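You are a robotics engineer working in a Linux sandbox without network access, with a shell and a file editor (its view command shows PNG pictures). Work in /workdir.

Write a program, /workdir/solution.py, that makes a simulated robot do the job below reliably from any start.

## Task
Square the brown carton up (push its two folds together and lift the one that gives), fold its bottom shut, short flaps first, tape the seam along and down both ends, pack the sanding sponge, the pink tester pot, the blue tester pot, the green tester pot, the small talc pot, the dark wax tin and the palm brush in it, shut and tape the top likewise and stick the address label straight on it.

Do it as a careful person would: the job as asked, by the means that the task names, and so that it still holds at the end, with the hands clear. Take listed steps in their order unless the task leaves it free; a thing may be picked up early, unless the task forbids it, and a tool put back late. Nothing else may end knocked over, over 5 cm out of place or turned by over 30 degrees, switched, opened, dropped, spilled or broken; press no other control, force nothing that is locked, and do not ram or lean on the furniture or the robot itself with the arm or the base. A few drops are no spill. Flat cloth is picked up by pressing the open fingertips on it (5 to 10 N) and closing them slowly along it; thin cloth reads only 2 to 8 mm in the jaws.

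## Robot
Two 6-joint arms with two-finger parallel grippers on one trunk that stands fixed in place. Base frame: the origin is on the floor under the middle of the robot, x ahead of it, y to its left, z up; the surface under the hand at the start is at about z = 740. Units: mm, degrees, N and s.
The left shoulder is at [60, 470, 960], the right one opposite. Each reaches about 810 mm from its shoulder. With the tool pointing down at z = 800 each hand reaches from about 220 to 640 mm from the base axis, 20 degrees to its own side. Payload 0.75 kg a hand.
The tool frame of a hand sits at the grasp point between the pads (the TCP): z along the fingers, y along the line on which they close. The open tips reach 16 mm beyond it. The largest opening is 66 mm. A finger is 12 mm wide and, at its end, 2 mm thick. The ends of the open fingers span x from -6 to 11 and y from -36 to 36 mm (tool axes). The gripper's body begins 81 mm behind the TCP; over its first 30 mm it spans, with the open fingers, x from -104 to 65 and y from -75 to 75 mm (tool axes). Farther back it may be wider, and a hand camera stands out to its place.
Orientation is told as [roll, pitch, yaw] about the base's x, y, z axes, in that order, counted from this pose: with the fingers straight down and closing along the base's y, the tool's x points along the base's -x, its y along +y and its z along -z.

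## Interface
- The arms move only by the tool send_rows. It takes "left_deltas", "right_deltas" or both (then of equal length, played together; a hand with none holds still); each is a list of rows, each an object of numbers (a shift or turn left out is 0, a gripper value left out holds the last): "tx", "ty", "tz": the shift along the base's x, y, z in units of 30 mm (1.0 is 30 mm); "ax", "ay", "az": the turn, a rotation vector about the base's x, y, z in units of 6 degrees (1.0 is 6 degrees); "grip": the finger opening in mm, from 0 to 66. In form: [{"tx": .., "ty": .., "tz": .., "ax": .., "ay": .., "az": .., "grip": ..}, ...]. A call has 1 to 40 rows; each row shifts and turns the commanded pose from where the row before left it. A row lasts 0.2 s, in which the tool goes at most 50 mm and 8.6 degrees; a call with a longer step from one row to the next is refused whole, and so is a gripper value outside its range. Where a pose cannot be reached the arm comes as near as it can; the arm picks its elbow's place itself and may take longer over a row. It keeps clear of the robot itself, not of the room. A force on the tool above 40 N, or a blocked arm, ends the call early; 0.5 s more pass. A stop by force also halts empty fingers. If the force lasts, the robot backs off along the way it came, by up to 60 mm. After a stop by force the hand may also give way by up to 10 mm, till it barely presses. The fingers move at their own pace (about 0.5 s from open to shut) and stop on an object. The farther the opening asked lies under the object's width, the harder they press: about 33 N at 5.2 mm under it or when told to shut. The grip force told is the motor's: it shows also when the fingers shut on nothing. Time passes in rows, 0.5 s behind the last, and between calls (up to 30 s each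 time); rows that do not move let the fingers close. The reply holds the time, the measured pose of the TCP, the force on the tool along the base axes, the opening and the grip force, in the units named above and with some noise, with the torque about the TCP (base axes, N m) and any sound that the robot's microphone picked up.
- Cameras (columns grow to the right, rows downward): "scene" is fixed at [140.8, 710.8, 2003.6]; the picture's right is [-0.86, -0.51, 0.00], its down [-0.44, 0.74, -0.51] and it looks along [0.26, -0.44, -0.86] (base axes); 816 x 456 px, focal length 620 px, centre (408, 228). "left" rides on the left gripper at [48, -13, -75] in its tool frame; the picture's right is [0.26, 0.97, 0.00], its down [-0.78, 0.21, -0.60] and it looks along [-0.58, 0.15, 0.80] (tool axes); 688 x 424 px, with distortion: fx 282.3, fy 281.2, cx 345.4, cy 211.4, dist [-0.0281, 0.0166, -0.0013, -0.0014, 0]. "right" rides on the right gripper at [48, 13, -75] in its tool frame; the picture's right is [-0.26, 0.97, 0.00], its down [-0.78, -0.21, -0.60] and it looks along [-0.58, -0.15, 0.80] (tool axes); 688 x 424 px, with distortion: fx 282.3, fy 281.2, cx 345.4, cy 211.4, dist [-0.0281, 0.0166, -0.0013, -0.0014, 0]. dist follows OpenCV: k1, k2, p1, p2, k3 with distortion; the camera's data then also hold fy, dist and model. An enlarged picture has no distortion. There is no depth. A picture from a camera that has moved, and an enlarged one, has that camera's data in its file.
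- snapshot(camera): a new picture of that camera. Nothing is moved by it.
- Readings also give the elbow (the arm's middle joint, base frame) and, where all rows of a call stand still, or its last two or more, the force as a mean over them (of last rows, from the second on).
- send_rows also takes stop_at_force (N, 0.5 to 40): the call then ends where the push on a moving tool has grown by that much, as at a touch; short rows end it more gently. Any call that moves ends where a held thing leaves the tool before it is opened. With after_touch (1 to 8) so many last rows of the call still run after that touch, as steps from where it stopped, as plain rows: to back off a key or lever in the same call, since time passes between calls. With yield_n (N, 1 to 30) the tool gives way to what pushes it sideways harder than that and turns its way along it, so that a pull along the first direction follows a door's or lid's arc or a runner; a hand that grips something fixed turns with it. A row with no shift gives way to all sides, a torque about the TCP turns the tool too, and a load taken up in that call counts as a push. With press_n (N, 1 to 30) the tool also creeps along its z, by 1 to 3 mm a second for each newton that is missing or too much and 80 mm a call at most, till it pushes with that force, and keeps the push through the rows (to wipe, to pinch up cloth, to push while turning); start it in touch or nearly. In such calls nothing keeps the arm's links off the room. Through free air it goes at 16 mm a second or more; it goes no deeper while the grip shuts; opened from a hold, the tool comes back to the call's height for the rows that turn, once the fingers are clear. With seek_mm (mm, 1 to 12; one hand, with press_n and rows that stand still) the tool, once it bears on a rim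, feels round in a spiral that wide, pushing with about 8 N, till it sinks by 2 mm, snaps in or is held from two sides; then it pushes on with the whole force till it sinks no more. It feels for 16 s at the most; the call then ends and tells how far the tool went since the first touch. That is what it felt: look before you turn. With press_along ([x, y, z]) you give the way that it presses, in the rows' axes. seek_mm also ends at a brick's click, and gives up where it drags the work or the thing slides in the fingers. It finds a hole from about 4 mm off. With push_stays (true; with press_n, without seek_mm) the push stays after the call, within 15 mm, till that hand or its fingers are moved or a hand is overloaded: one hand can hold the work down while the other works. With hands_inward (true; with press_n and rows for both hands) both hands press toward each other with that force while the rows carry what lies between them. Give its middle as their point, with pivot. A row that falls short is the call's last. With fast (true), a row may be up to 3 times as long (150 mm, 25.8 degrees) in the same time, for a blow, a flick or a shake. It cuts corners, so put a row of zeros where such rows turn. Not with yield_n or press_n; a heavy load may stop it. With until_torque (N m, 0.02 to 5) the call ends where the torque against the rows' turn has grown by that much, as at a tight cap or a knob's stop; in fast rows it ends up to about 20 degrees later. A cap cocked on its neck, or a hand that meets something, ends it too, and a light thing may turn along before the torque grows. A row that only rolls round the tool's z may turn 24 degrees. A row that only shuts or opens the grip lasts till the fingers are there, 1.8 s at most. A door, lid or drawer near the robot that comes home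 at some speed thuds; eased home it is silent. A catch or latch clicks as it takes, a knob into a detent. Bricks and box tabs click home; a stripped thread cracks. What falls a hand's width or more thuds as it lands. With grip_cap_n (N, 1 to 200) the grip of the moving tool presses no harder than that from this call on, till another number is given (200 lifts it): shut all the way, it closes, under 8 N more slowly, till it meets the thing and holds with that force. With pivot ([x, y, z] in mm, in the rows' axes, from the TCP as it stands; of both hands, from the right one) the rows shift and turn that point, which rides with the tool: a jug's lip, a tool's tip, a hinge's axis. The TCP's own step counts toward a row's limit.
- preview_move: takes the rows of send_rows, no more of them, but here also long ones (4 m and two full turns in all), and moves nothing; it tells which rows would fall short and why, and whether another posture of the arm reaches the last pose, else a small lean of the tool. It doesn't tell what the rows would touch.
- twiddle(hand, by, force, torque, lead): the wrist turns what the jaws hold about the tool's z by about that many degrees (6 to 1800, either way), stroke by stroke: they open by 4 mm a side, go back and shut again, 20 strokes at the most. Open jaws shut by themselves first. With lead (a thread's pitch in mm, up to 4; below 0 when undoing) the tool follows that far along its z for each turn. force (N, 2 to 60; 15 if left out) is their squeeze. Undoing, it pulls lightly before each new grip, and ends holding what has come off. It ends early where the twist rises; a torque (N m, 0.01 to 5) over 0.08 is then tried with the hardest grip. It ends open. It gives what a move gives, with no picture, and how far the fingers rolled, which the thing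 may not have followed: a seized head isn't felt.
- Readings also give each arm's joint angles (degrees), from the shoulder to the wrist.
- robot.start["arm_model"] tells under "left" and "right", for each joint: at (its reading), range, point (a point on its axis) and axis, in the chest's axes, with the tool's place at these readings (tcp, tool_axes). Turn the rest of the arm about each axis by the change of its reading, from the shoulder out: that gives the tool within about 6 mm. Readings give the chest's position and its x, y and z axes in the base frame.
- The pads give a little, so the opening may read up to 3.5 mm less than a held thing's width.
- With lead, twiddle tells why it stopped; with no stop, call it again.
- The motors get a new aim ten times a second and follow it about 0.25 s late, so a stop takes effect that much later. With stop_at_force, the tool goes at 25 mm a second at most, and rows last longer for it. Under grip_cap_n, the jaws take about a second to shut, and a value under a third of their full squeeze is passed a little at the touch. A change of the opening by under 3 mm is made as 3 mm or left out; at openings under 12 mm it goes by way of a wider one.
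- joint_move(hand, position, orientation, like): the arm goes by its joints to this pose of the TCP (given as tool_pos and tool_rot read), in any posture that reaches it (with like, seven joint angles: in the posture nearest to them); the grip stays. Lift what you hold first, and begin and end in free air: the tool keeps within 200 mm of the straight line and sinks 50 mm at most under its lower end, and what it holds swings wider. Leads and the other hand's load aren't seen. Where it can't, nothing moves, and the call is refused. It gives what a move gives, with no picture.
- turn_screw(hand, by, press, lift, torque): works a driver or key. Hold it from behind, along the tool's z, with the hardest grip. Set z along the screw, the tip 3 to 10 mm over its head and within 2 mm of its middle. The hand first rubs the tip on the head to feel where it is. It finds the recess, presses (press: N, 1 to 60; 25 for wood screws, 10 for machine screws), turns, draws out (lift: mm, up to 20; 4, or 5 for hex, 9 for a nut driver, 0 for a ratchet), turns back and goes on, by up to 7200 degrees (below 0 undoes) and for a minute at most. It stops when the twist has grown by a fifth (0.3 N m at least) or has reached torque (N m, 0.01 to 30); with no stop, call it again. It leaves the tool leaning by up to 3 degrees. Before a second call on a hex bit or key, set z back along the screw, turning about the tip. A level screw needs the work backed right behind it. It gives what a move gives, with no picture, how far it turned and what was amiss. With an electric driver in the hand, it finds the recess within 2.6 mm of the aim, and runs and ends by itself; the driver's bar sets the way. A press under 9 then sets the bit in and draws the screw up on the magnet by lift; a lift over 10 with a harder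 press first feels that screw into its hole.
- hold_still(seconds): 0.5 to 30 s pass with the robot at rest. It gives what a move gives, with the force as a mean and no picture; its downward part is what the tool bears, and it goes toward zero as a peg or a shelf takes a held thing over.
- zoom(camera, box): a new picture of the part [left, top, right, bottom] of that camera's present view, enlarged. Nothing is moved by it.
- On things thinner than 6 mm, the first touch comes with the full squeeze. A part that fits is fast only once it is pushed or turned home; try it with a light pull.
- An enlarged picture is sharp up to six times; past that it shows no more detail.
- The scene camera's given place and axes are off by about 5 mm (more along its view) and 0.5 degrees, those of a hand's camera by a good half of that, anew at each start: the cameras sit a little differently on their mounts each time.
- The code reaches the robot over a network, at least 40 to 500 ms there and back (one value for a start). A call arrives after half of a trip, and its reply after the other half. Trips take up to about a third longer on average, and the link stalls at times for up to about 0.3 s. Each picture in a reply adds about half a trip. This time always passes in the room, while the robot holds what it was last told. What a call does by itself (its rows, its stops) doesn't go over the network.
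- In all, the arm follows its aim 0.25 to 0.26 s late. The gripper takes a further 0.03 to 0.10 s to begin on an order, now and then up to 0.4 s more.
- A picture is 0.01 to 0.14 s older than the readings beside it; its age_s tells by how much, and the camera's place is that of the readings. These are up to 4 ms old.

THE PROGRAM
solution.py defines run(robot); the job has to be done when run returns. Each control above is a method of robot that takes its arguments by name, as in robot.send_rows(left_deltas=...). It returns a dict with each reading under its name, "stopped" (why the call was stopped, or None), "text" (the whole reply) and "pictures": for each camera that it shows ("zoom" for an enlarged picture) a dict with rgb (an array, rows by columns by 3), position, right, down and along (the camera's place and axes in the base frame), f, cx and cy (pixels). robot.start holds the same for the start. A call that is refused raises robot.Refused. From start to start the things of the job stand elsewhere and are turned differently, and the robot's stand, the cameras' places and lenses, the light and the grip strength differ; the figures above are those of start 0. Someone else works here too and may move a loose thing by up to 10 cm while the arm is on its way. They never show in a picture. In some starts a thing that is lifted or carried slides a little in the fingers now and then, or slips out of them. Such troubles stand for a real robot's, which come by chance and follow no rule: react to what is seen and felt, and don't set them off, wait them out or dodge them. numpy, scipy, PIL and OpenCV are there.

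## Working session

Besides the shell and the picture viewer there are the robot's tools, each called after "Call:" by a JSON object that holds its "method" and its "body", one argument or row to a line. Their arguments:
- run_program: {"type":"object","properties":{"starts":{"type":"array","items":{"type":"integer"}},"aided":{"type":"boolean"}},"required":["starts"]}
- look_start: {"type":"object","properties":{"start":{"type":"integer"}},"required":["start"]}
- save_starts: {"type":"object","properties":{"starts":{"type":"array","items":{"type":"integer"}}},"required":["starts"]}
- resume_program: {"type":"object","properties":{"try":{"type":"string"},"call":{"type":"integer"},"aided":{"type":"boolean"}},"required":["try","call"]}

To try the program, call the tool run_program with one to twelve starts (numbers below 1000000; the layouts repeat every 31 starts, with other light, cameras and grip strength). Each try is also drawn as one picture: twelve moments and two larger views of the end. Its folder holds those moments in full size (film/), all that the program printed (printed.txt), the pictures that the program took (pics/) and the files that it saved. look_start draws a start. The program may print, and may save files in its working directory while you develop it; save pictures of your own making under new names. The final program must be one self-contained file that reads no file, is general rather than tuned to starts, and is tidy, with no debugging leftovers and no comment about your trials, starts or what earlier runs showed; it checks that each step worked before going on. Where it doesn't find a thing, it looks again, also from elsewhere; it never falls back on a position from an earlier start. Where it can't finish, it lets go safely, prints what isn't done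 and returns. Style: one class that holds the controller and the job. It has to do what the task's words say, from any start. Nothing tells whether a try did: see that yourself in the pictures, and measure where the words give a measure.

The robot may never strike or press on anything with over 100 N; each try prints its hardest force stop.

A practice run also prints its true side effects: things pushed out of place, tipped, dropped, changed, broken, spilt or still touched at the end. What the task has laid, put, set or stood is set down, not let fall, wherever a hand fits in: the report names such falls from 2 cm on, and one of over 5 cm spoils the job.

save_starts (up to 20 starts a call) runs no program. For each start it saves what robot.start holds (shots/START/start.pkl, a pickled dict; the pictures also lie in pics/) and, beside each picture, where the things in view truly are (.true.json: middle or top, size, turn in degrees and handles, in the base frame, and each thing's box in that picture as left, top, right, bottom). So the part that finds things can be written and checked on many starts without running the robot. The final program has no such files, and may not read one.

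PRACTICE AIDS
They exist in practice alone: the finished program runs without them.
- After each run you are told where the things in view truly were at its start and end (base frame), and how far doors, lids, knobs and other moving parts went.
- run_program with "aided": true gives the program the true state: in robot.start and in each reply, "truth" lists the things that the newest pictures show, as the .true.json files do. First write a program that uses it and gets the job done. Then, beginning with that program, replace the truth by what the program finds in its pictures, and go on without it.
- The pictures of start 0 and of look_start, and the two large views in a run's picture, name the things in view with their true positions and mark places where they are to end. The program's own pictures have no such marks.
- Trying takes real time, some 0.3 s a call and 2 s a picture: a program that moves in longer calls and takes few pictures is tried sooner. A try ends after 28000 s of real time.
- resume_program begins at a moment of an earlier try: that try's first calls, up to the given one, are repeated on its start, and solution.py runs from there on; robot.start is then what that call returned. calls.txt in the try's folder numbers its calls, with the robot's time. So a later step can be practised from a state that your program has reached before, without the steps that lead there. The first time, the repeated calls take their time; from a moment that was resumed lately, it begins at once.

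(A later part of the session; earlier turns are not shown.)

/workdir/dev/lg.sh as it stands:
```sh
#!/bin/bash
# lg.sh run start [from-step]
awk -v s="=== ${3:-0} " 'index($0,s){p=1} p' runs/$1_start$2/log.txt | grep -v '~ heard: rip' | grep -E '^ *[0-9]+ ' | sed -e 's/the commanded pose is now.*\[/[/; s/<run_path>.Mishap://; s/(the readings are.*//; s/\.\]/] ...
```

```bash
cd /workdir && awk '/=== 4 /{p=1} p' runs/087_start2/log.txt | grep -E 'heard|roller|taped' | cut -c1-150 | head -60; echo; awk '/=== 4 /{p=1} p' runs/087_start10/log.txt | grep -E 'heard|roller|taped' | cut -c1-150 | head -20; ls runs/087_start2; cat dev/aid.py
```

```text
 444  gauged roller [162.  24. -49.] err [ 0.  1. -0.] g21.9/21 TRUE 165,-47 lean 9/10 yt 36,7 box [-0. -2.] p68
 447   ~ heard: rip
 452  press roller [115.   5. -53.] err [-7.  5. -1.] g23.0/22 TRUE 134,-53 lean 8/4 yt 4,0 box [-0. -3.] p69
 452   ~ heard: rip
 460  above roller [102.  -1.  28.] err [ 1. -1.  1.] g21.9/22 TRUE 106,28 lean 4/4 yt 12,1 box [-0. -3.] p70
 460   ~ heard: snap, rip
 463   ~ heard: rip, rip
 466  50 roller [52.  2. 10.] err [ 2. -2. -3.] g21.9/21 TRUE 54,11 lean 10/11 yt -1,-1 box [-0. -3.] p71
 477   ~ heard: rip, rip, rip
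 485   ~ heard: rip
 494  ready roller [-145.    0.  -10.] err [-0.  0.  1.] g21.9/22 TRUE -151,-11 lean 59/60 yt -1,-2 box [ 0. -3.] p72
 498  push 5.0 roller [-121.    2.  -15.] err [-1.  4. -3.] g23.0/21 TRUE -137,-30 lean 58/65 yt -4,-4 box [ 0. -3.] p73
 498   ~ heard: rip
 502  down roller [-118.    1.  -33.] err [-11.   3.  -5.] g23.5/21 TRUE -137,-47 lean 56/63 yt -5,-6 box [ 0. -3.] p74
 502   ~ heard: snap
 513  off roller [-171.    3.   45.] err [-1.  3. -0.] g23.0/21 TRUE -197,41 lean 18/26 yt -14,-3 box [ 0. -3.] p75
 539 taped False ['snap', 'rip', 'rip', 'rip', 'rip', 'rip', 'rip', 'rip', 'rip', 'snap']
 604  gauged roller [163.  32. -44.] err [ 0. -0.  2.] g21.9/21 TRUE 162,-41 lean 9/10 yt 40,8 box [ 1. -2.] p93
 610   ~ heard: rip
 615  press roller [115.   3. -54.] err [-4.  3. -2.] g23.7/21 TRUE 137,-52 lean 10/4 yt 1,-1 box [ 1. -2.] p94
 615   ~ heard: rip
 617   ~ heard: rip
 622  above roller [98. -1. 26.] err [-2. -1. -1.] g21.9/22 TRUE 100,28 lean 3/4 yt -1,0 box [ 1. -2.] p95
 625   ~ heard: rip, rip
 628  50 roller [53.  4.  9.] err [ 3. -1. -4.] g21.9/21 TRUE 51,12 lean 10/11 yt -4,-1 box [ 1. -2.] p96
 639   ~ heard: rip, rip, rip, rip
 647   ~ heard: rip
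 655  ready roller [-144.    2.  -13.] err [ 1.  2. -1.] g22.1/21 TRUE -154,-15 lean 57/59 yt 1,0 box [ 1. -2.] p97
 660  push 5.0 roller [-120.    3.  -19.] err [-0.  5. -5.] g23.0/22 TRUE -138,-32 lean 58/64 yt -2,-3 box [ 1. -2.] p98
 664  down roller [-114.    1.  -37.] err [-6.  3. -7.] g23.9/20 TRUE -137,-55 lean 54/62 yt -5,-5 box [ 1. -2.] p99
 664   ~ heard: snap
 675  off roller [-168.    3.   45.] err [ 2.  3. -0.] g23.5/22 TRUE -195,42 lean 18/25 yt -2,0 box [ 1. -1.] p100
 701 taped False ['rip', 'rip', 'rip', 'rip', 'rip', 'rip', 'rip', 'rip', 'snap']
 787  gauged roller [161.  29. -44.] err [ 0. -1.  0.] g21.9/21 TRUE 162,-42 lean 9/10 yt 37,7 box [-0. -1.] p127
 794   ~ heard: rip
 795  press roller [114.   3. -52.] err [-6.  3. -0.] g23.5/21 TRUE 134,-51 lean 10/4 yt 3,0 box [-0. -1.] p128
 795   ~ heard: rip
 797   ~ heard: rip
 802  above roller [101.  -2.  26.] err [ 0. -2. -1.] g21.9/21 TRUE 105,27 lean 4/4 yt -4,0 box [-0. -1.] p129
 802   ~ heard: rip
 805   ~ heard: rip
 808  50 roller [55.  1. 10.] err [ 5. -3. -3.] g21.9/21 TRUE 59,11 lean 11/11 yt -2,-1 box [-0. -1.] p130
 819   ~ heard: rip, rip, rip, rip, rip
 827   ~ heard: rip
 834  ready roller [-146.   -0.  -12.] err [-2. -0. -0.] g22.3/21 TRUE -156,-17 lean 56/59 yt 0,-2 box [ 0. -1.] p131
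 840  push 5.0 roller [-121.   -1.  -20.] err [-1.  1. -6.] g23.5/21 TRUE -138,-35 lean 58/64 yt -4,-4 box [ 0. -1.] p132
 844  down roller [-116.   -1.  -37.] err [-8.  1. -8.] g23.9/21 TRUE -137,-54 lean 55/63 yt -6,-6 box [ 0. -1.] p133
 844   ~ heard: snap
 854  off roller [-171.   -1.   44.] err [-0. -1. -1.] g23.2/21 TRUE -192,40 lean 18/25 yt -1,0 box [ 0. -1.] p134
 880 taped False ['rip', 'rip', 'rip', 'rip', 'rip', 'rip', 'rip', 'rip', 'rip', 'snap']
 950  gauged roller [162.  34. -43.] err [0. 2. 1.] g21.9/21 TRUE 160,-41 lean 9/10 yt 40,8 box [ 2. -3.] p155
 955   ~ heard: rip
 958  press roller [116.   5. -55.] err [-4.  5. -3.] g23.7/21 TRUE 135,-53 lean 10/4 yt 3,0 box [ 2. -3.] p156
 958   ~ heard: rip
 960   ~ heard: rip
 966  above roller [101.   1.  28.] err [1. 1. 1.] g21.9/21 TRUE 99,30 lean 3/4 yt 4,0 box [ 2. -3.] p157
 966   ~ heard: rip
 969   ~ heard: rip
 972  50 roller [50.  4.  9.] err [ 0. -1. -3.] g21.9/21 TRUE 48,12 lean 9/10 yt 1,0 box [ 2. -2.] p158
 982   ~ heard: rip, rip, rip, rip

 378  gauged roller [165.  31. -45.] err [ 0.  1. -1.] g22.0/24 TRUE 161,-41 lean 10/10 yt 39,8 box [ 0. -4.] p66
 380   ~ heard: rip
 385  press roller [120.   3. -59.] err [ 0.  3. -7.] g23.4/24 TRUE 134,-55 lean 10/4 yt -3,-1 box [ 1. -4.] p67
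 385   ~ heard: rip
 387   ~ heard: rip
 392  above roller [101.  -2.  25.] err [ 0. -2. -2.] g22.0/24 TRUE 95,30 lean 4/4 yt -18,-1 box [ 1. -4.] p68
 392   ~ heard: rip
 394   ~ heard: rip
 397  50 roller [53.  1.  7.] err [ 3. -4. -5.] g22.0/24 TRUE 46,12 lean 10/10 yt -10,-2 box [ 1. -4.] p69
 407   ~ heard: rip, rip, rip, rip
 415   ~ heard: rip
 423  ready roller [-144.   -2.  -13.] err [ 1. -2. -1.] g22.0/25 TRUE -154,-17 lean 59/60 yt -1,-1 box [ 1. -5.] p70
 423   ~ heard: rip
 430  push 13.0 roller [-122.   -1.  -21.] err [-10.   1.  -7.] g22.3/24 TRUE -139,-33 lean 60/64 yt -1,-5 box [ 1. -5.] p71
 430   ~ heard: rip
 433  down roller [-116.   -1.  -40.] err [-15.   2. -11.] g23.4/24 TRUE -139,-58 lean 55/62 yt -1,-7 box [ 1. -5.] p72
 433   ~ heard: snap
 442  off roller [-168.   -1.   42.] err [ 2. -1. -3.] g23.4/24 TRUE -197,40 lean 19/26 yt -5,-1 box [ 1. -6.] p73
 468 taped True ['rip', 'rip', 'rip', 'rip', 'rip', 'rip', 'rip', 'rip', 'rip', 'rip', 'snap']
 980  gauged roller [163.  24. -45.] err [ 0. -0. -0.] g22.0/24 TRUE 160,-40 lean 10/10 yt 29,6 box [ 1. -0.] p136
cal.pkl
calls.txt
film
film.png
log.txt
pics
printed.txt
solution.py
state_1.pkl
state_1p.pkl
state_2.pkl
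state_3.pkl
state_4.pkl
state_4g.pkl
trace.txt
v001_approach.pkl
v002_find.pkl
v003_approach.pkl
v004_find.pkl
v005_approach.pkl
v006_find.pkl
v007_approach.pkl
v008_find.pkl
v009_approach.pkl
v010_find.pkl
v011_approach.pkl
v012_find.pkl
v013_gauge.pkl
v014_find.pkl
v015_find.pkl
v016_approach.pkl
v017_find.pkl
v018_gauge.pkl
v019_find.pkl
v020_find.pkl
v021_approach.pkl
v022_find.pkl
v023_find.pkl
v024_approach.pkl
v025_find.pkl
v026_gauge.pkl
v027_find.pkl
v028_find.pkl
v029_approach.pkl
v030_find.pkl
v031_find.pkl
v032_gauge.pkl

import pickle,time
np.set_printoptions(precision=1,suppress=True,linewidth=200)
cs=cos_sin
def watchdog(sec=900):
    import threading,os,sys
    def die(): print('WATCHDOG'); sys.stdout.flush(); os._exit(3)
    t=threading.Timer(sec,die); t.daemon=True; t.start()
def truebox(T):
    """box frame from truth parts: centre, R=[U,V(top),N], theta, flap angles"""
    th=90.
    for k,g in (('left',0),('right',0),('back',1)):
        t=T.get(f'brown carton {k} wall')
        if t: th=180-t['now'] if g else t['now']
    c,s=cs(th); e=np.array([c,0,s]); V=EY; m=e*85
    W={'front':(np.zeros(3),EZ),'back':(e*170,-EZ),'left':(-120*EX+m,np.array([s,0,-c])),'right':(120*EX+m,-np.array([s,0,-c]))}
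    A=[];B=[];fl={}
    for k,(p,n) in W.items():
        t=T.get('brown carton' if k=='front' else f'brown carton {k} wall')
        if t: A.append(p-n*1.8-m); B.append(t['centre'])
        for e2,sg in (('bottom',-1),('top',1)):
            t=T.get(f'brown carton {k} {e2} flap')
            if t:
                h=p+V*sg*(55.5 if k in('front','back') else 52); a,b=cs(t['now']); d=V*sg*a+n*b; o=V*sg*b-n*a
                A+=[h+d*42.5+o*1.8-m,h-m]; B+=[t['centre'],t['pivot']]; fl[k[0]+e2[0]]=t['now']
    if len(A)<3: return None
    A=np.array(A);B=np.array(B,float)
    R=Rotation.align_vectors(B-B.mean(0),A-A.mean(0))[0].as_matrix(); p=B.mean(0)-R@A.mean(0)
    return p,R,th,fl,np.abs(A@R.T+p-B).max()

import base64,io,traceback
LOG=open('log.txt','w'); TRACE=open('trace.txt','w'); _print=print
def print(*a,**k): _print(*a,**k) if 'file' in k else _print(*[str(b)[:40] for b in a])
def pack_view(v): return (cv2.imencode('.jpg',v.rgb.clip(0,255).astype(np.uint8)[...,::-1],[1,93,cv2.IMWRITE_JPEG_SAMPLING_FACTOR,cv2.IMWRITE_JPEG_SAMPLING_FACTOR_444])[1].tobytes(),*v[1:])
class Dev(CartonPacker):
    SEE=True; CAP=1e9; fails=0; FIRST=0; LAST=99; BASE=0
    def __init__(s,robot,sec=3000,states=None):
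        watchdog(sec); s.truth={}; s.fresh={}; s.note(robot.start); s.calls=0; s.t0=time.time(); s.nv=0; s.off=np.zeros(3); s.npic=0
        def wrapped(k,f):
            def g(**a):
                s.calls+=1; r=f(**a)
                if k in('snapshot','zoom'): s.note(r); s.npic+=1
                for l in r.get('text','').split('\n'):
                    if l.startswith('heard'): s.dev_log('  ~',l)
                if k=='send_rows': s.trace(r,a)
                for kk in r:
                    if 'out of reach' in kk: s.dev_log('  !! short',kk[:5],r[kk][:120],[f.name for f in traceback.extract_stack()[-7:-3]])
                if r.get('stopped') and 'stop_at_force' not in a: s.dev_log('  !! stopped',r['stopped'][:150])
                return r
            return g
        for k in('snapshot','zoom','send_rows','hold_still','joint_move'): setattr(robot,k,wrapped(k,getattr(robot,k)))
        if states:
            st=min(pickle.loads(base64.b64decode(states)),key=lambda st:abs(st['T']-robot.start['time_s']))
            s.__dict__.update(st); s.robot=robot; s.t0=time.time(); s.npic=0
            s.overview=Shot('scene',View(np.zeros((456,816,3),np.float32),*st['overview']),None)
            s.carton=Carton(*s.carton); s.gun,s.label,s.leaflet,s.gun_home=(Found(*k) for k in (s.gun,s.label,s.leaflet,s.gun_home)); s.goods={k:Found(*v) for k,v in s.goods.items()}
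        else: super().__init__(robot); s.number=0
    def dev_mark(s,tag):
        if s.bench is None: return
        st={k:v for k,v in s.__dict__.items() if k not in('robot','fresh')}; st['set_down']=None
        st.update(overview=tuple(s.overview.view[1:]),reading={k:v for k,v in s.reading.items() if k not in('pictures','truth')},T=s.reading['time_s'],
                  carton=tuple(s.carton),gun=tuple(s.gun),gun_home=tuple(s.gun_home),label=tuple(s.label),leaflet=tuple(s.leaflet),goods={k:tuple(v) for k,v in s.goods.items()})
        pickle.dump(st,open(f'state_{tag}.pkl','wb'))
    def dev_skip(s,number,what):
        if number<s.FIRST or number>s.LAST: return True
        s.number=number; s.dev_log(f'=== {number} {what}: call {s.calls} real {time.time()-s.t0:.0f} cpu {time.process_time():.0f}'); s.dev_mark(number); return False
    def push_folds(s): s.dev_log('--- push: call',s.calls); s.dev_mark(f'{s.number}p'); super().push_folds()
    def persist(s,step):
        if s.reading['time_s']>s.CAP: return False
        return super().persist(step)
    def take_gun(s): s.dev_log('--- gun: call',s.calls); s.dev_mark(f'{s.number}g'); super().take_gun()
    def let_go(s): s.dev_log('!! LET GO',traceback.format_exc().strip().split('\n')[-1][:150],[f.name for f in traceback.extract_tb(__import__('sys').exc_info()[2])][1:]); super().let_go(); s.fails+=1; assert s.fails<s.MAXFAIL,'too many troubles'
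    def dev_log(s,*a): print('%4.0f'%s.reading['time_s'],*[round(k,2) if isinstance(k,float) else k for k in a],file=LOG,flush=True)
    def note(s,r): s.fresh={t['name']:t for t in r.get('truth',[])}; s.truth.update(s.fresh); s.recent=(getattr(s,'recent',[])+[s.fresh])[-3:]
    def trace(s,r,a):
        who=[f for f in traceback.extract_stack()[:-2] if f.name not in('send','follow','move','glide','persist','work','run','shift')][-2:]
        t=f"{s.calls} {r['time_s']:.0f} "+'/'.join(f.name[:14] for f in who)+f":{who[-1].lineno} n{len(a.get('left_deltas') or a.get('right_deltas'))}"
        for h in HANDS:
            if h+'_deltas' in a:
                q=s.read_angles(h,r)+s.errors[h][6:]; p=forward(h,q)[0]
                t+=f" | {h[0]} {p.round()} e{(p-s.planned(h)[0]).round()} F{np.round(r[h+'_contact_force'])} g{r[h+'_finger_gap']:.0f}"
        print(t.replace('.','').replace('  ',' ').replace('[ ','['),r['stopped'][:60] if r['stopped'] else '',file=TRACE,flush=True)
    def dev_label(s,views,f):
        s.dev_log(' label seen',((f.place-s.carton.rim)@about_z(s.carton.yaw)).round(),f.yaw-s.carton.yaw,f.score)
        s.keep('label',views,got=tuple(s.carton),guesses=[]); t=s.truth.get('address label'); c=truebox(s.truth)
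        if t and c: s.dev_log(' label on top',((t['centre']-c[0])@c[1]).round(),'yaw',wrap(t['yaw']-bearing(c[1][:,0]),90),'tilt',t.get('tilt'))
    def rows_for(s,steps,*rest):
        for h in steps[0]:
            m=min(steps,key=lambda e:margin(e[h][0]))[h][0]
            if margin(m)<0: s.dev_log('  !! limit',h,m,[f.name for f in traceback.extract_stack()[-6:-2]])
        return super().rows_for(steps,*rest)
    def dev_route(s,room,route,start,wanted):
        if room<-8:
            worst=min(((d-w,n) for a,b in zip([start]+route,route) for share in np.linspace(.1,1,10) for (n,d),w in zip(s.clearances({h:a[h]+(b[h]-a[h])*share for h in a}).items(),wanted)))
            s.dev_log('  !! route',*worst,list(start),[f.name for f in traceback.extract_stack()[-5:-2]])
    def boxtext(s,T):
        b=truebox(T)
        if b is None: return 'no box'
        p,R,th,fl,e=b; k=np.argmax(np.abs(R[2]))
        return f"{(p+s.off).round()} yaw {bearing(R[:,0]):.0f} {'UVN'[k]}{'+-'[int(R[2,k]<0)]} tilt {np.degrees(np.arccos(min(1,abs(R[2,k])))):.0f} th {th:.0f} "+' '.join(f'{k}{v:.0f}' for k,v in fl.items() if abs(v)>2.5)
    def dev_see(s,tag,P=None,half=260):
        if not (s.SEE==1 or s.SEE and (s.number>=max(s.SEE,16) or tag in('trouble','shut'))): return
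        s.shoot('scene',s.carton.rim if P is None and s.carton else np.array([400,0,800.]) if P is None else P,half); s.dev_log(f' >> {tag} p{s.npic}',s.boxtext(s.fresh))
    def keep(s,tag,views,**more):
        s.nv+=1; pickle.dump(dict(views=[pack_view(v) for v in views],truth={k:v for r in s.recent for k,v in r.items()},off=s.off,**more),open(f'v{s.nv:03d}_{tag}.pkl','wb'))
    def dev_carton(s,tag,views,guesses,c,share):
        s.keep(tag,views,guesses=[tuple(g) for g in guesses],got=tuple(c)); T={k:v for r in s.recent for k,v in r.items()}
        s.dev_log(f' {tag} v{s.nv} {c.rim[:2].round()} {c.yaw:.0f} sk {c.skew:.0f}',c.folds.round() if c.rim[2]>741 else '',f'sh {share:.2f} |',s.boxtext(T))
    def dev_calibration(s,shots,values,shares):
        b=truebox(s.truth); pickle.dump([(k.camera,pack_view(k.view),k.angles) for k in shots],open('cal.pkl','wb'))
        if b: s.off=at_height(values[:3]-b[0],0)
        s.dev_log('cal',values[:3],'off',s.off[:2],'L',values[15:21],'R',values[27:],''.join(str(min(9,int(k*10))) for k in shares))
    def dev_found(s,what,f):
        t=s.truth.get({'tape gun':'red tape gun','label':'address label'}.get(what,what)); p=f.place+(about_z(f.yaw)@[-141,50,0] if what=='tape gun' else 0)
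        s.dev_log(f' {what} {f.place[:2].round()} {f.yaw:.0f} sc {f.score:.2f}',*(['err',(p-t['centre']-s.off)[:2].round(),t['yaw'] if what not in GOODS or 'spon' in what else ''] if t else []))
    def dev_rep(s,tag,*hs):
        s.dev_log(' .',tag,*[f"{h[0]} {s.pose(h)[0].round()} err {(s.pose(h)[0]-s.planned(h)[0]).round()} F {np.round(s.reading[h+'_contact_force'])} gap {s.gap(h)}" for h in hs or HANDS])
    def dev_gauge(s,views,values,shares): s.keep('gauge',views,pose=s.pose('right')); s.dev_log(' gauge',values,shares)
    def dev_gun(s,tag):
        top=s.carton.rim+3.5*EZ; B=about_z(s.carton.yaw); tip,R=s.pose('right'); G=R@s.gun_hold[1].T; P=tip+R@s.lever['right']; tp,Rp=s.planned('right'); Pp=tp+Rp@s.lever['right']; t={}; more=[]
        if s.SEE in(1,4) or s.SEE==15==s.number: s.shoot('scene',top,230); t=s.fresh.get('red tape gun',{})
        if t and t.get('handles'):
            b=truebox(s.fresh); c0=at_height(b[0],top[2]) if b else top-s.off
            z=lambda p:complex(*((np.array(p)-c0)@B)[[0,2]]); C,H=z(t['centre']),z(t['handles'][0]); d=(H-C)/abs(H-C); e=complex(-89.4,-18)/abs(complex(-89.4,-18)); r=C+d/e*complex(141,-50)
            lean=np.degrees(np.angle(-d/e))-90; more=[f'TRUE {r.real:.0f},{r.imag:.0f} lean {lean:.0f}/{np.degrees(np.arctan2((G[:,0]@B)[0],-G[2,0])):.0f} yt {wrap(t["yaw"]-(bearing(b[1][:,0]) if b else s.carton.yaw),180):.0f},{t["tilt"]-90} box {((c0+s.off-top)@B)[:2].round()} p{s.npic}']
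        s.dev_log(f' {tag} roller',((P-top)@B).round(),'err',((P-Pp)@B).round(),f'g{s.gap("right"):.1f}/{s.reading["right_gripper_force"]:.0f}',*more)
    def dev_contents(s):
        if not (s.SEE==1 or s.SEE and s.number==14): return
        s.shoot('scene',s.carton.rim,200); u,v=level_axes(s.carton.yaw); c=s.carton.rim-s.off
        s.dev_log(f'  in p{s.npic}:',*[f"{k.split()[0]}({(t['centre']-c)@u:.0f},{(t['centre']-c)@v:.0f},{t['centre'][2]:.0f} t{t['tilt']}"+(f" y{t['yaw']}" if 'sponge' in k else '')+')' for k,t in s.truth.items() if k in GOODS and k not in s.goods])
```

```bash
cd /workdir && cat src/a_geometry.py | sed -n 60,181p; for s in 38 69; do dev/lg.sh 087 $s 5 | head -12; done; grep -h "turn_over" runs/087_start7/trace.txt | head -8 | cut -c1-200;  grep -h "turn_over" runs/087_start38/trace.txt | head -8 | cut -c1-200
```

```text
def about_z(degrees):
    c, s = cos_sin(degrees)
    return np.array([[c, -s, 0], [s, c, 0], [0, 0, 1]])


def heading(degrees):
    return np.array([*cos_sin(degrees), 0.0])


def bearing(vector):
    return float(np.degrees(np.arctan2(vector[1], vector[0])))


def at_height(point, z):
    return np.array([point[0], point[1], z], float)


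def axes(z, x):
    """Axes whose z is given and whose x is as near to the given one as can be."""
    z = unit(z)
    x = unit(x - z * (x @ z))
    return np.column_stack([x, np.cross(z, x), z])


def leaning(toward, degrees):
    """Fingers that point down and, by so many degrees, toward a level direction."""
    c, s = cos_sin(degrees)
    return -EZ * c + toward * s


def shifted(pose, by):
    return (pose[0] + by, *pose[1:])


def shifted_way(way, by):
    return {hand: shifted(pose, by) for hand, pose in way.items()}


def backed(pose, distance):
    return shifted(pose, -pose[1][:, 2] * distance)


def chain(hand, q):
    """Fingertip, tool axes, elbow, wrist and the six joint axes at the angles q."""
    s = SIDE[hand]
    base = about_z(s * q[0])
    elbow = SHOULDER[hand] + base @ about_y(q[1] + CRANK)[:, 2] * UPPER_ARM
    forearm = base @ about_y(q[1] + q[2])
    wrist = elbow + forearm[:, 2] * FOREARM
    rolled = forearm @ about_z(s * q[3])
    tool = rolled @ about_y(q[4]) @ about_z(s * q[5])
    joints = np.array([s * EZ, base[:, 1], base[:, 1], s * forearm[:, 2], rolled[:, 1], s * tool[:, 2]])
    return wrist + tool[:, 2] * HAND, tool, elbow, wrist, joints


def forward(hand, q):
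    return chain(hand, q)[:2]


def joint_torques(hand, q, force, point=None):
    """What the joints bear (N m) when the tool pushes with this force at its tip or at a point."""
    tip, _, elbow, wrist, joints = chain(hand, q)
    levers = (tip if point is None else point) - np.array([SHOULDER[hand]] * 2 + [elbow] + [wrist] * 3)
    return np.sum(joints * np.cross(levers, force), axis=1) / 1000


def postures(hand, pose):
    """The two sets of joint angles for a pose; out of reach, those of the stretched arm."""
    s = SIDE[hand]
    wrist = pose[0] - pose[1][:, 2] * HAND - SHOULDER[hand]
    swivel = bearing(wrist)
    bend = np.arccos(np.clip((wrist @ wrist - UPPER_ARM**2 - FOREARM**2) / (2 * UPPER_ARM * FOREARM), -1, 0.995))
    lift = np.arctan2(norm(wrist[:2]), wrist[2]) - np.arctan2(FOREARM * np.sin(bend), UPPER_ARM + FOREARM * np.cos(bend))
    lift, bend = np.degrees(lift), np.degrees(bend)
    rest = (about_z(swivel) @ about_y(lift + bend)).T @ pose[1]
    pitch = np.degrees(np.arccos(np.clip(rest[2, 2], -1, 1)))
    roll, spin = bearing(rest[:, 2]), bearing([-rest[2, 0], rest[2, 1]])
    arm = [s * swivel, lift - CRANK, bend + CRANK]
    return [np.array(arm + [s * roll, pitch, s * spin]),
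            np.array(arm + [wrap(s * roll + 180), -pitch, wrap(s * spin + 180)])]


def inverse(hand, pose, near):
    """The joint angles for a pose that lie nearest to the given ones."""
    both = postures(hand, pose)
    for q in both:
        q[[3, 5]] = near[[3, 5]] + wrap(q[[3, 5]] - near[[3, 5]])
    return min(both, key=lambda q: np.abs(q - near).sum())


def margin(q):
    """Degrees to the nearest end of a joint's range."""
    return float(np.minimum(q - LOWEST, HIGHEST - q).min())


def reach(hand, pose):
    return max(margin(q) for q in postures(hand, pose))


def between(a, b, share):
    """The pose (with its force) part of the way from a to b."""
    return (a[0] + (b[0] - a[0]) * share, turn(turn_vector(b[1] @ a[1].T) * share) @ a[1], a[2] + (b[2] - a[2]) * share)


def margin_along(hand, q, poses):
    """The least margin on the straight way through poses, begun at the angles q."""
    least = margin(q)
    for a, b in zip(poses, poses[1:]):
        for share in (0.25, 0.5, 0.75, 1.0):
            q = inverse(hand, between((*a[:2], 0.0), (*b[:2], 0.0), share), q)
            least = min(least, margin(q))
    return least


def row_between(a, b):
    """The row that takes the command from one fingertip pose to another."""
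    shift = ((b[0] - b[1][:, 2] * TIP) - (a[0] - a[1][:, 2] * TIP)) / 30
    spin = turn_vector(b[1] @ a[1].T) / 6
    return np.concatenate([shift, spin])

 752 === 5 turn the carton over: call 358 real 1533 cpu 34
 761 approach v23 [379 54] -25 sk 89 [90 93 88 90] sh 0.42 | [377 53 881] yaw -25 V- tilt 0 th 88 lb91 rb93
 774 pinched l [317 170 859] err [-1 1 -3] F [-11 18 2] gap 50.1 r [446 -59 862] err [6 -1 -0] F [4 -18 2] gap 50.1
 774 !! stopped stopped in row 3 (right hand): the arm was blocked (hand on something outside); the commanded pose is now the measured one
 779 !! stopped stopped in row 1 (right hand): the arm was blocked (hand on something outside); the commanded pose is now the measured one
 813 find v24 [372 41] -113 sk 92 [3 2 1 3] sh 0.41 | [370 40 798] yaw -113 V+ tilt 0 th 88 lb91
 813 === 6 spread the top's flaps: call 382 real 1644 cpu 35
 819 approach v25 [372 39] -112 sk 91 [0 3 2 3] sh 0.37 | [370 40 798] yaw -113 V+ tilt 0 th 88 lb91
 825 pinched l [421 155 900] err [0 -1 -1] F [1 -1 5] gap 2.5 r [323 -74 899] err [-2 0 -2] F [-3 -5 0] gap 2.5
 860 find v26 [368 36] -93 sk 93 [-24 -19 -16 -18] sh 0.38 | [367 36 798] yaw -94 V+ tilt 0 th 88 ft-19 bt-17 lb90 lt-24 rt-24
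 860 === 7 pack the sanding sponge: call 404 real 1730 cpu 37
 868 sanding sponge [452 444] -60 sc 1.01 err [-4 0] 119.0
 649 === 5 turn the carton over: call 299 real 1275 cpu 35
 659 approach v19 [373 49] -22 sk 89 [88 86 104 93] sh 0.53 | [371 49 881] yaw -22 V- tilt 0 th 88 lb91 rb94
 659 !! short left row 2 (row 2: the arm would meet the robot's body; short by 13.0 mm and 3.0 degrees) ['persist', 'persist', 'turn_over', 'move']
 662 !! short left row 1 (row 1: the arm would meet the robot's body; short by 17.0 mm and 3.0 degrees) ['persist', 'persist', 'turn_over', 'move']
 663 !! short left row 1 (row 1: the arm would meet the robot's body; short by 17.0 mm and 3.0 degrees) ['persist', 'persist', 'turn_over', 'move']
 664 !! short left row 1 (row 1: the arm would meet the robot's body; short by 17.0 mm and 3.0 degrees) ['persist', 'persist', 'turn_over', 'move']
 665 !! short left row 1 (row 1: the arm would meet the robot's body; short by 17.0 mm and 3.0 degrees) ['persist', 'persist', 'turn_over', 'move']
 666 >> trouble p102 [370 49 881] yaw -22 V- tilt 0 th 88 lb91
 666 !! LET GO <run_path>.Blocked: an arm cannot get there ['turn_over', 'move', 'follow']
 678 find v20 [370 49] -21 sk 87 [88 90 107 95] sh 0.53 | [371 49 881] yaw -22 V- tilt 0 th 88 fb90 bb90 lb91
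 688 approach v21 [373 49] -21 sk 89 [88 91 109 94] sh 0.50 | [371 48 881] yaw -22 V- tilt 0 th 88 fb90 lb91
 688 !! short left row 2 (row 2: the arm would meet the robot's body; short by 15.0 mm and 4.0 degrees) ['persist', 'persist', 'turn_over', 'move']
255 526 <module>/turn_over:1854 n2 | l [277 194 876] e[-5 5 14] F[1 -1 5] g50 | r [481 -100 862] e[1 -2 0] F[-5 -3 6] g50 
256 527 <module>/turn_over:1854 n1 | l [277 194 876] e[-5 5 14] F[1 -2 5] g50 | r [483 -101 865] e[3 -3 3] F[-11 -6  7] g50 
257 528 <module>/turn_over:1854 n1 | l [277 194 876] e[-5 6 14] F[1 -1 5] g50 | r [483 -101 865] e[4 -2 3] F[9 0 14] g50 
258 529 <module>/turn_over:1854 n1 | l [277 194 876] e[-5 6 14] F[1 -1 6] g50 | r [483 -100 864] e[4 -2 2] F[-8 -6 15] g50 
259 530 <module>/turn_over:1854 n1 | l [276 194 876] e[-5 6 14] F[0 -1 4] g50 | r [483 -100 864] e[4 -2 2] F[2 -4 18] g50 
272 552 <module>/turn_over:1854 n2 | l [278 196 874] e[-4 7 12] F[2 -0 5] g50 | r [465 -89 848] e[-14  9 -14] F[0 0 2] g50 
273 552 <module>/turn_over:1854 n1 | l [278 197 874] e[-4 7 12] F[2 0 6] g50 | r [470 -91 856] e[-9 7 -6] F[6 5 -8] g50 
274 553 <module>/turn_over:1854 n1 | l [278 197 873] e[-4 8 11] F[1 1 5] g50 | r [476 -92 862] e[-3 7 -0] F[2 6 -8] g50 
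363 763 <module>/turn_over:1854 n2 | l [299 207 865] e[3 -2 3] F[2 -0 4] g50 | r [464 -107 862] e[3 -9 -0] F[-6 -4 8] g50 
364 764 turn_over/settle:927 n1 | l [297 208 862] e[1 -0 0] F[2 -1 5] g50 | r [469 -105 863] e[7 -7 1] F[-12 -8  7] g50 
365 765 turn_over/settle:927 n1 | r [470 -105 864] e[8 -7 2] F[-11 -12 13] g50 
366 768 <module>/turn_over:1856 n15 | l [317 171 859] e[-1 2 -3] F[-11 19  3] g51 | r [445 -59 861] e[4 -1 -1] F[7 -17  2] g51 
367 774 turn_over/grip:949 n3 | l [317 170 859] e[-1 1 -3] F[-11 18  2] g50 | r [446 -59 862] e[6 -1 -0] F[4 -18  2] g50 
368 776 <module>/turn_over:1862 n3 | l [316 168 883] e[-2 -1 -4] F[-0 0 3] g43 | r [450 -64 867] e[10 -6 -20] F[-0 -1 2] g43 stopped in row 3 (right hand): the arm was blocked (hand on 
369 779 <module>/turn_over:1862 n10 | l [318 167 891] e[1 -2 4] F[-10 16 -9] g41 | r [451 -67 883] e[11 -9 -4] F[11 -14 -8] g41 
370 780 <module>/turn_over:1863 n9 | l [319 167 892] e[-28  1 -58] F[1 -0 3] g40 | r [453 -68 884] e[61 20 -66] F[1 0 -1] g40 stopped in row 1 (right hand): the arm was blocked (hand on 
```

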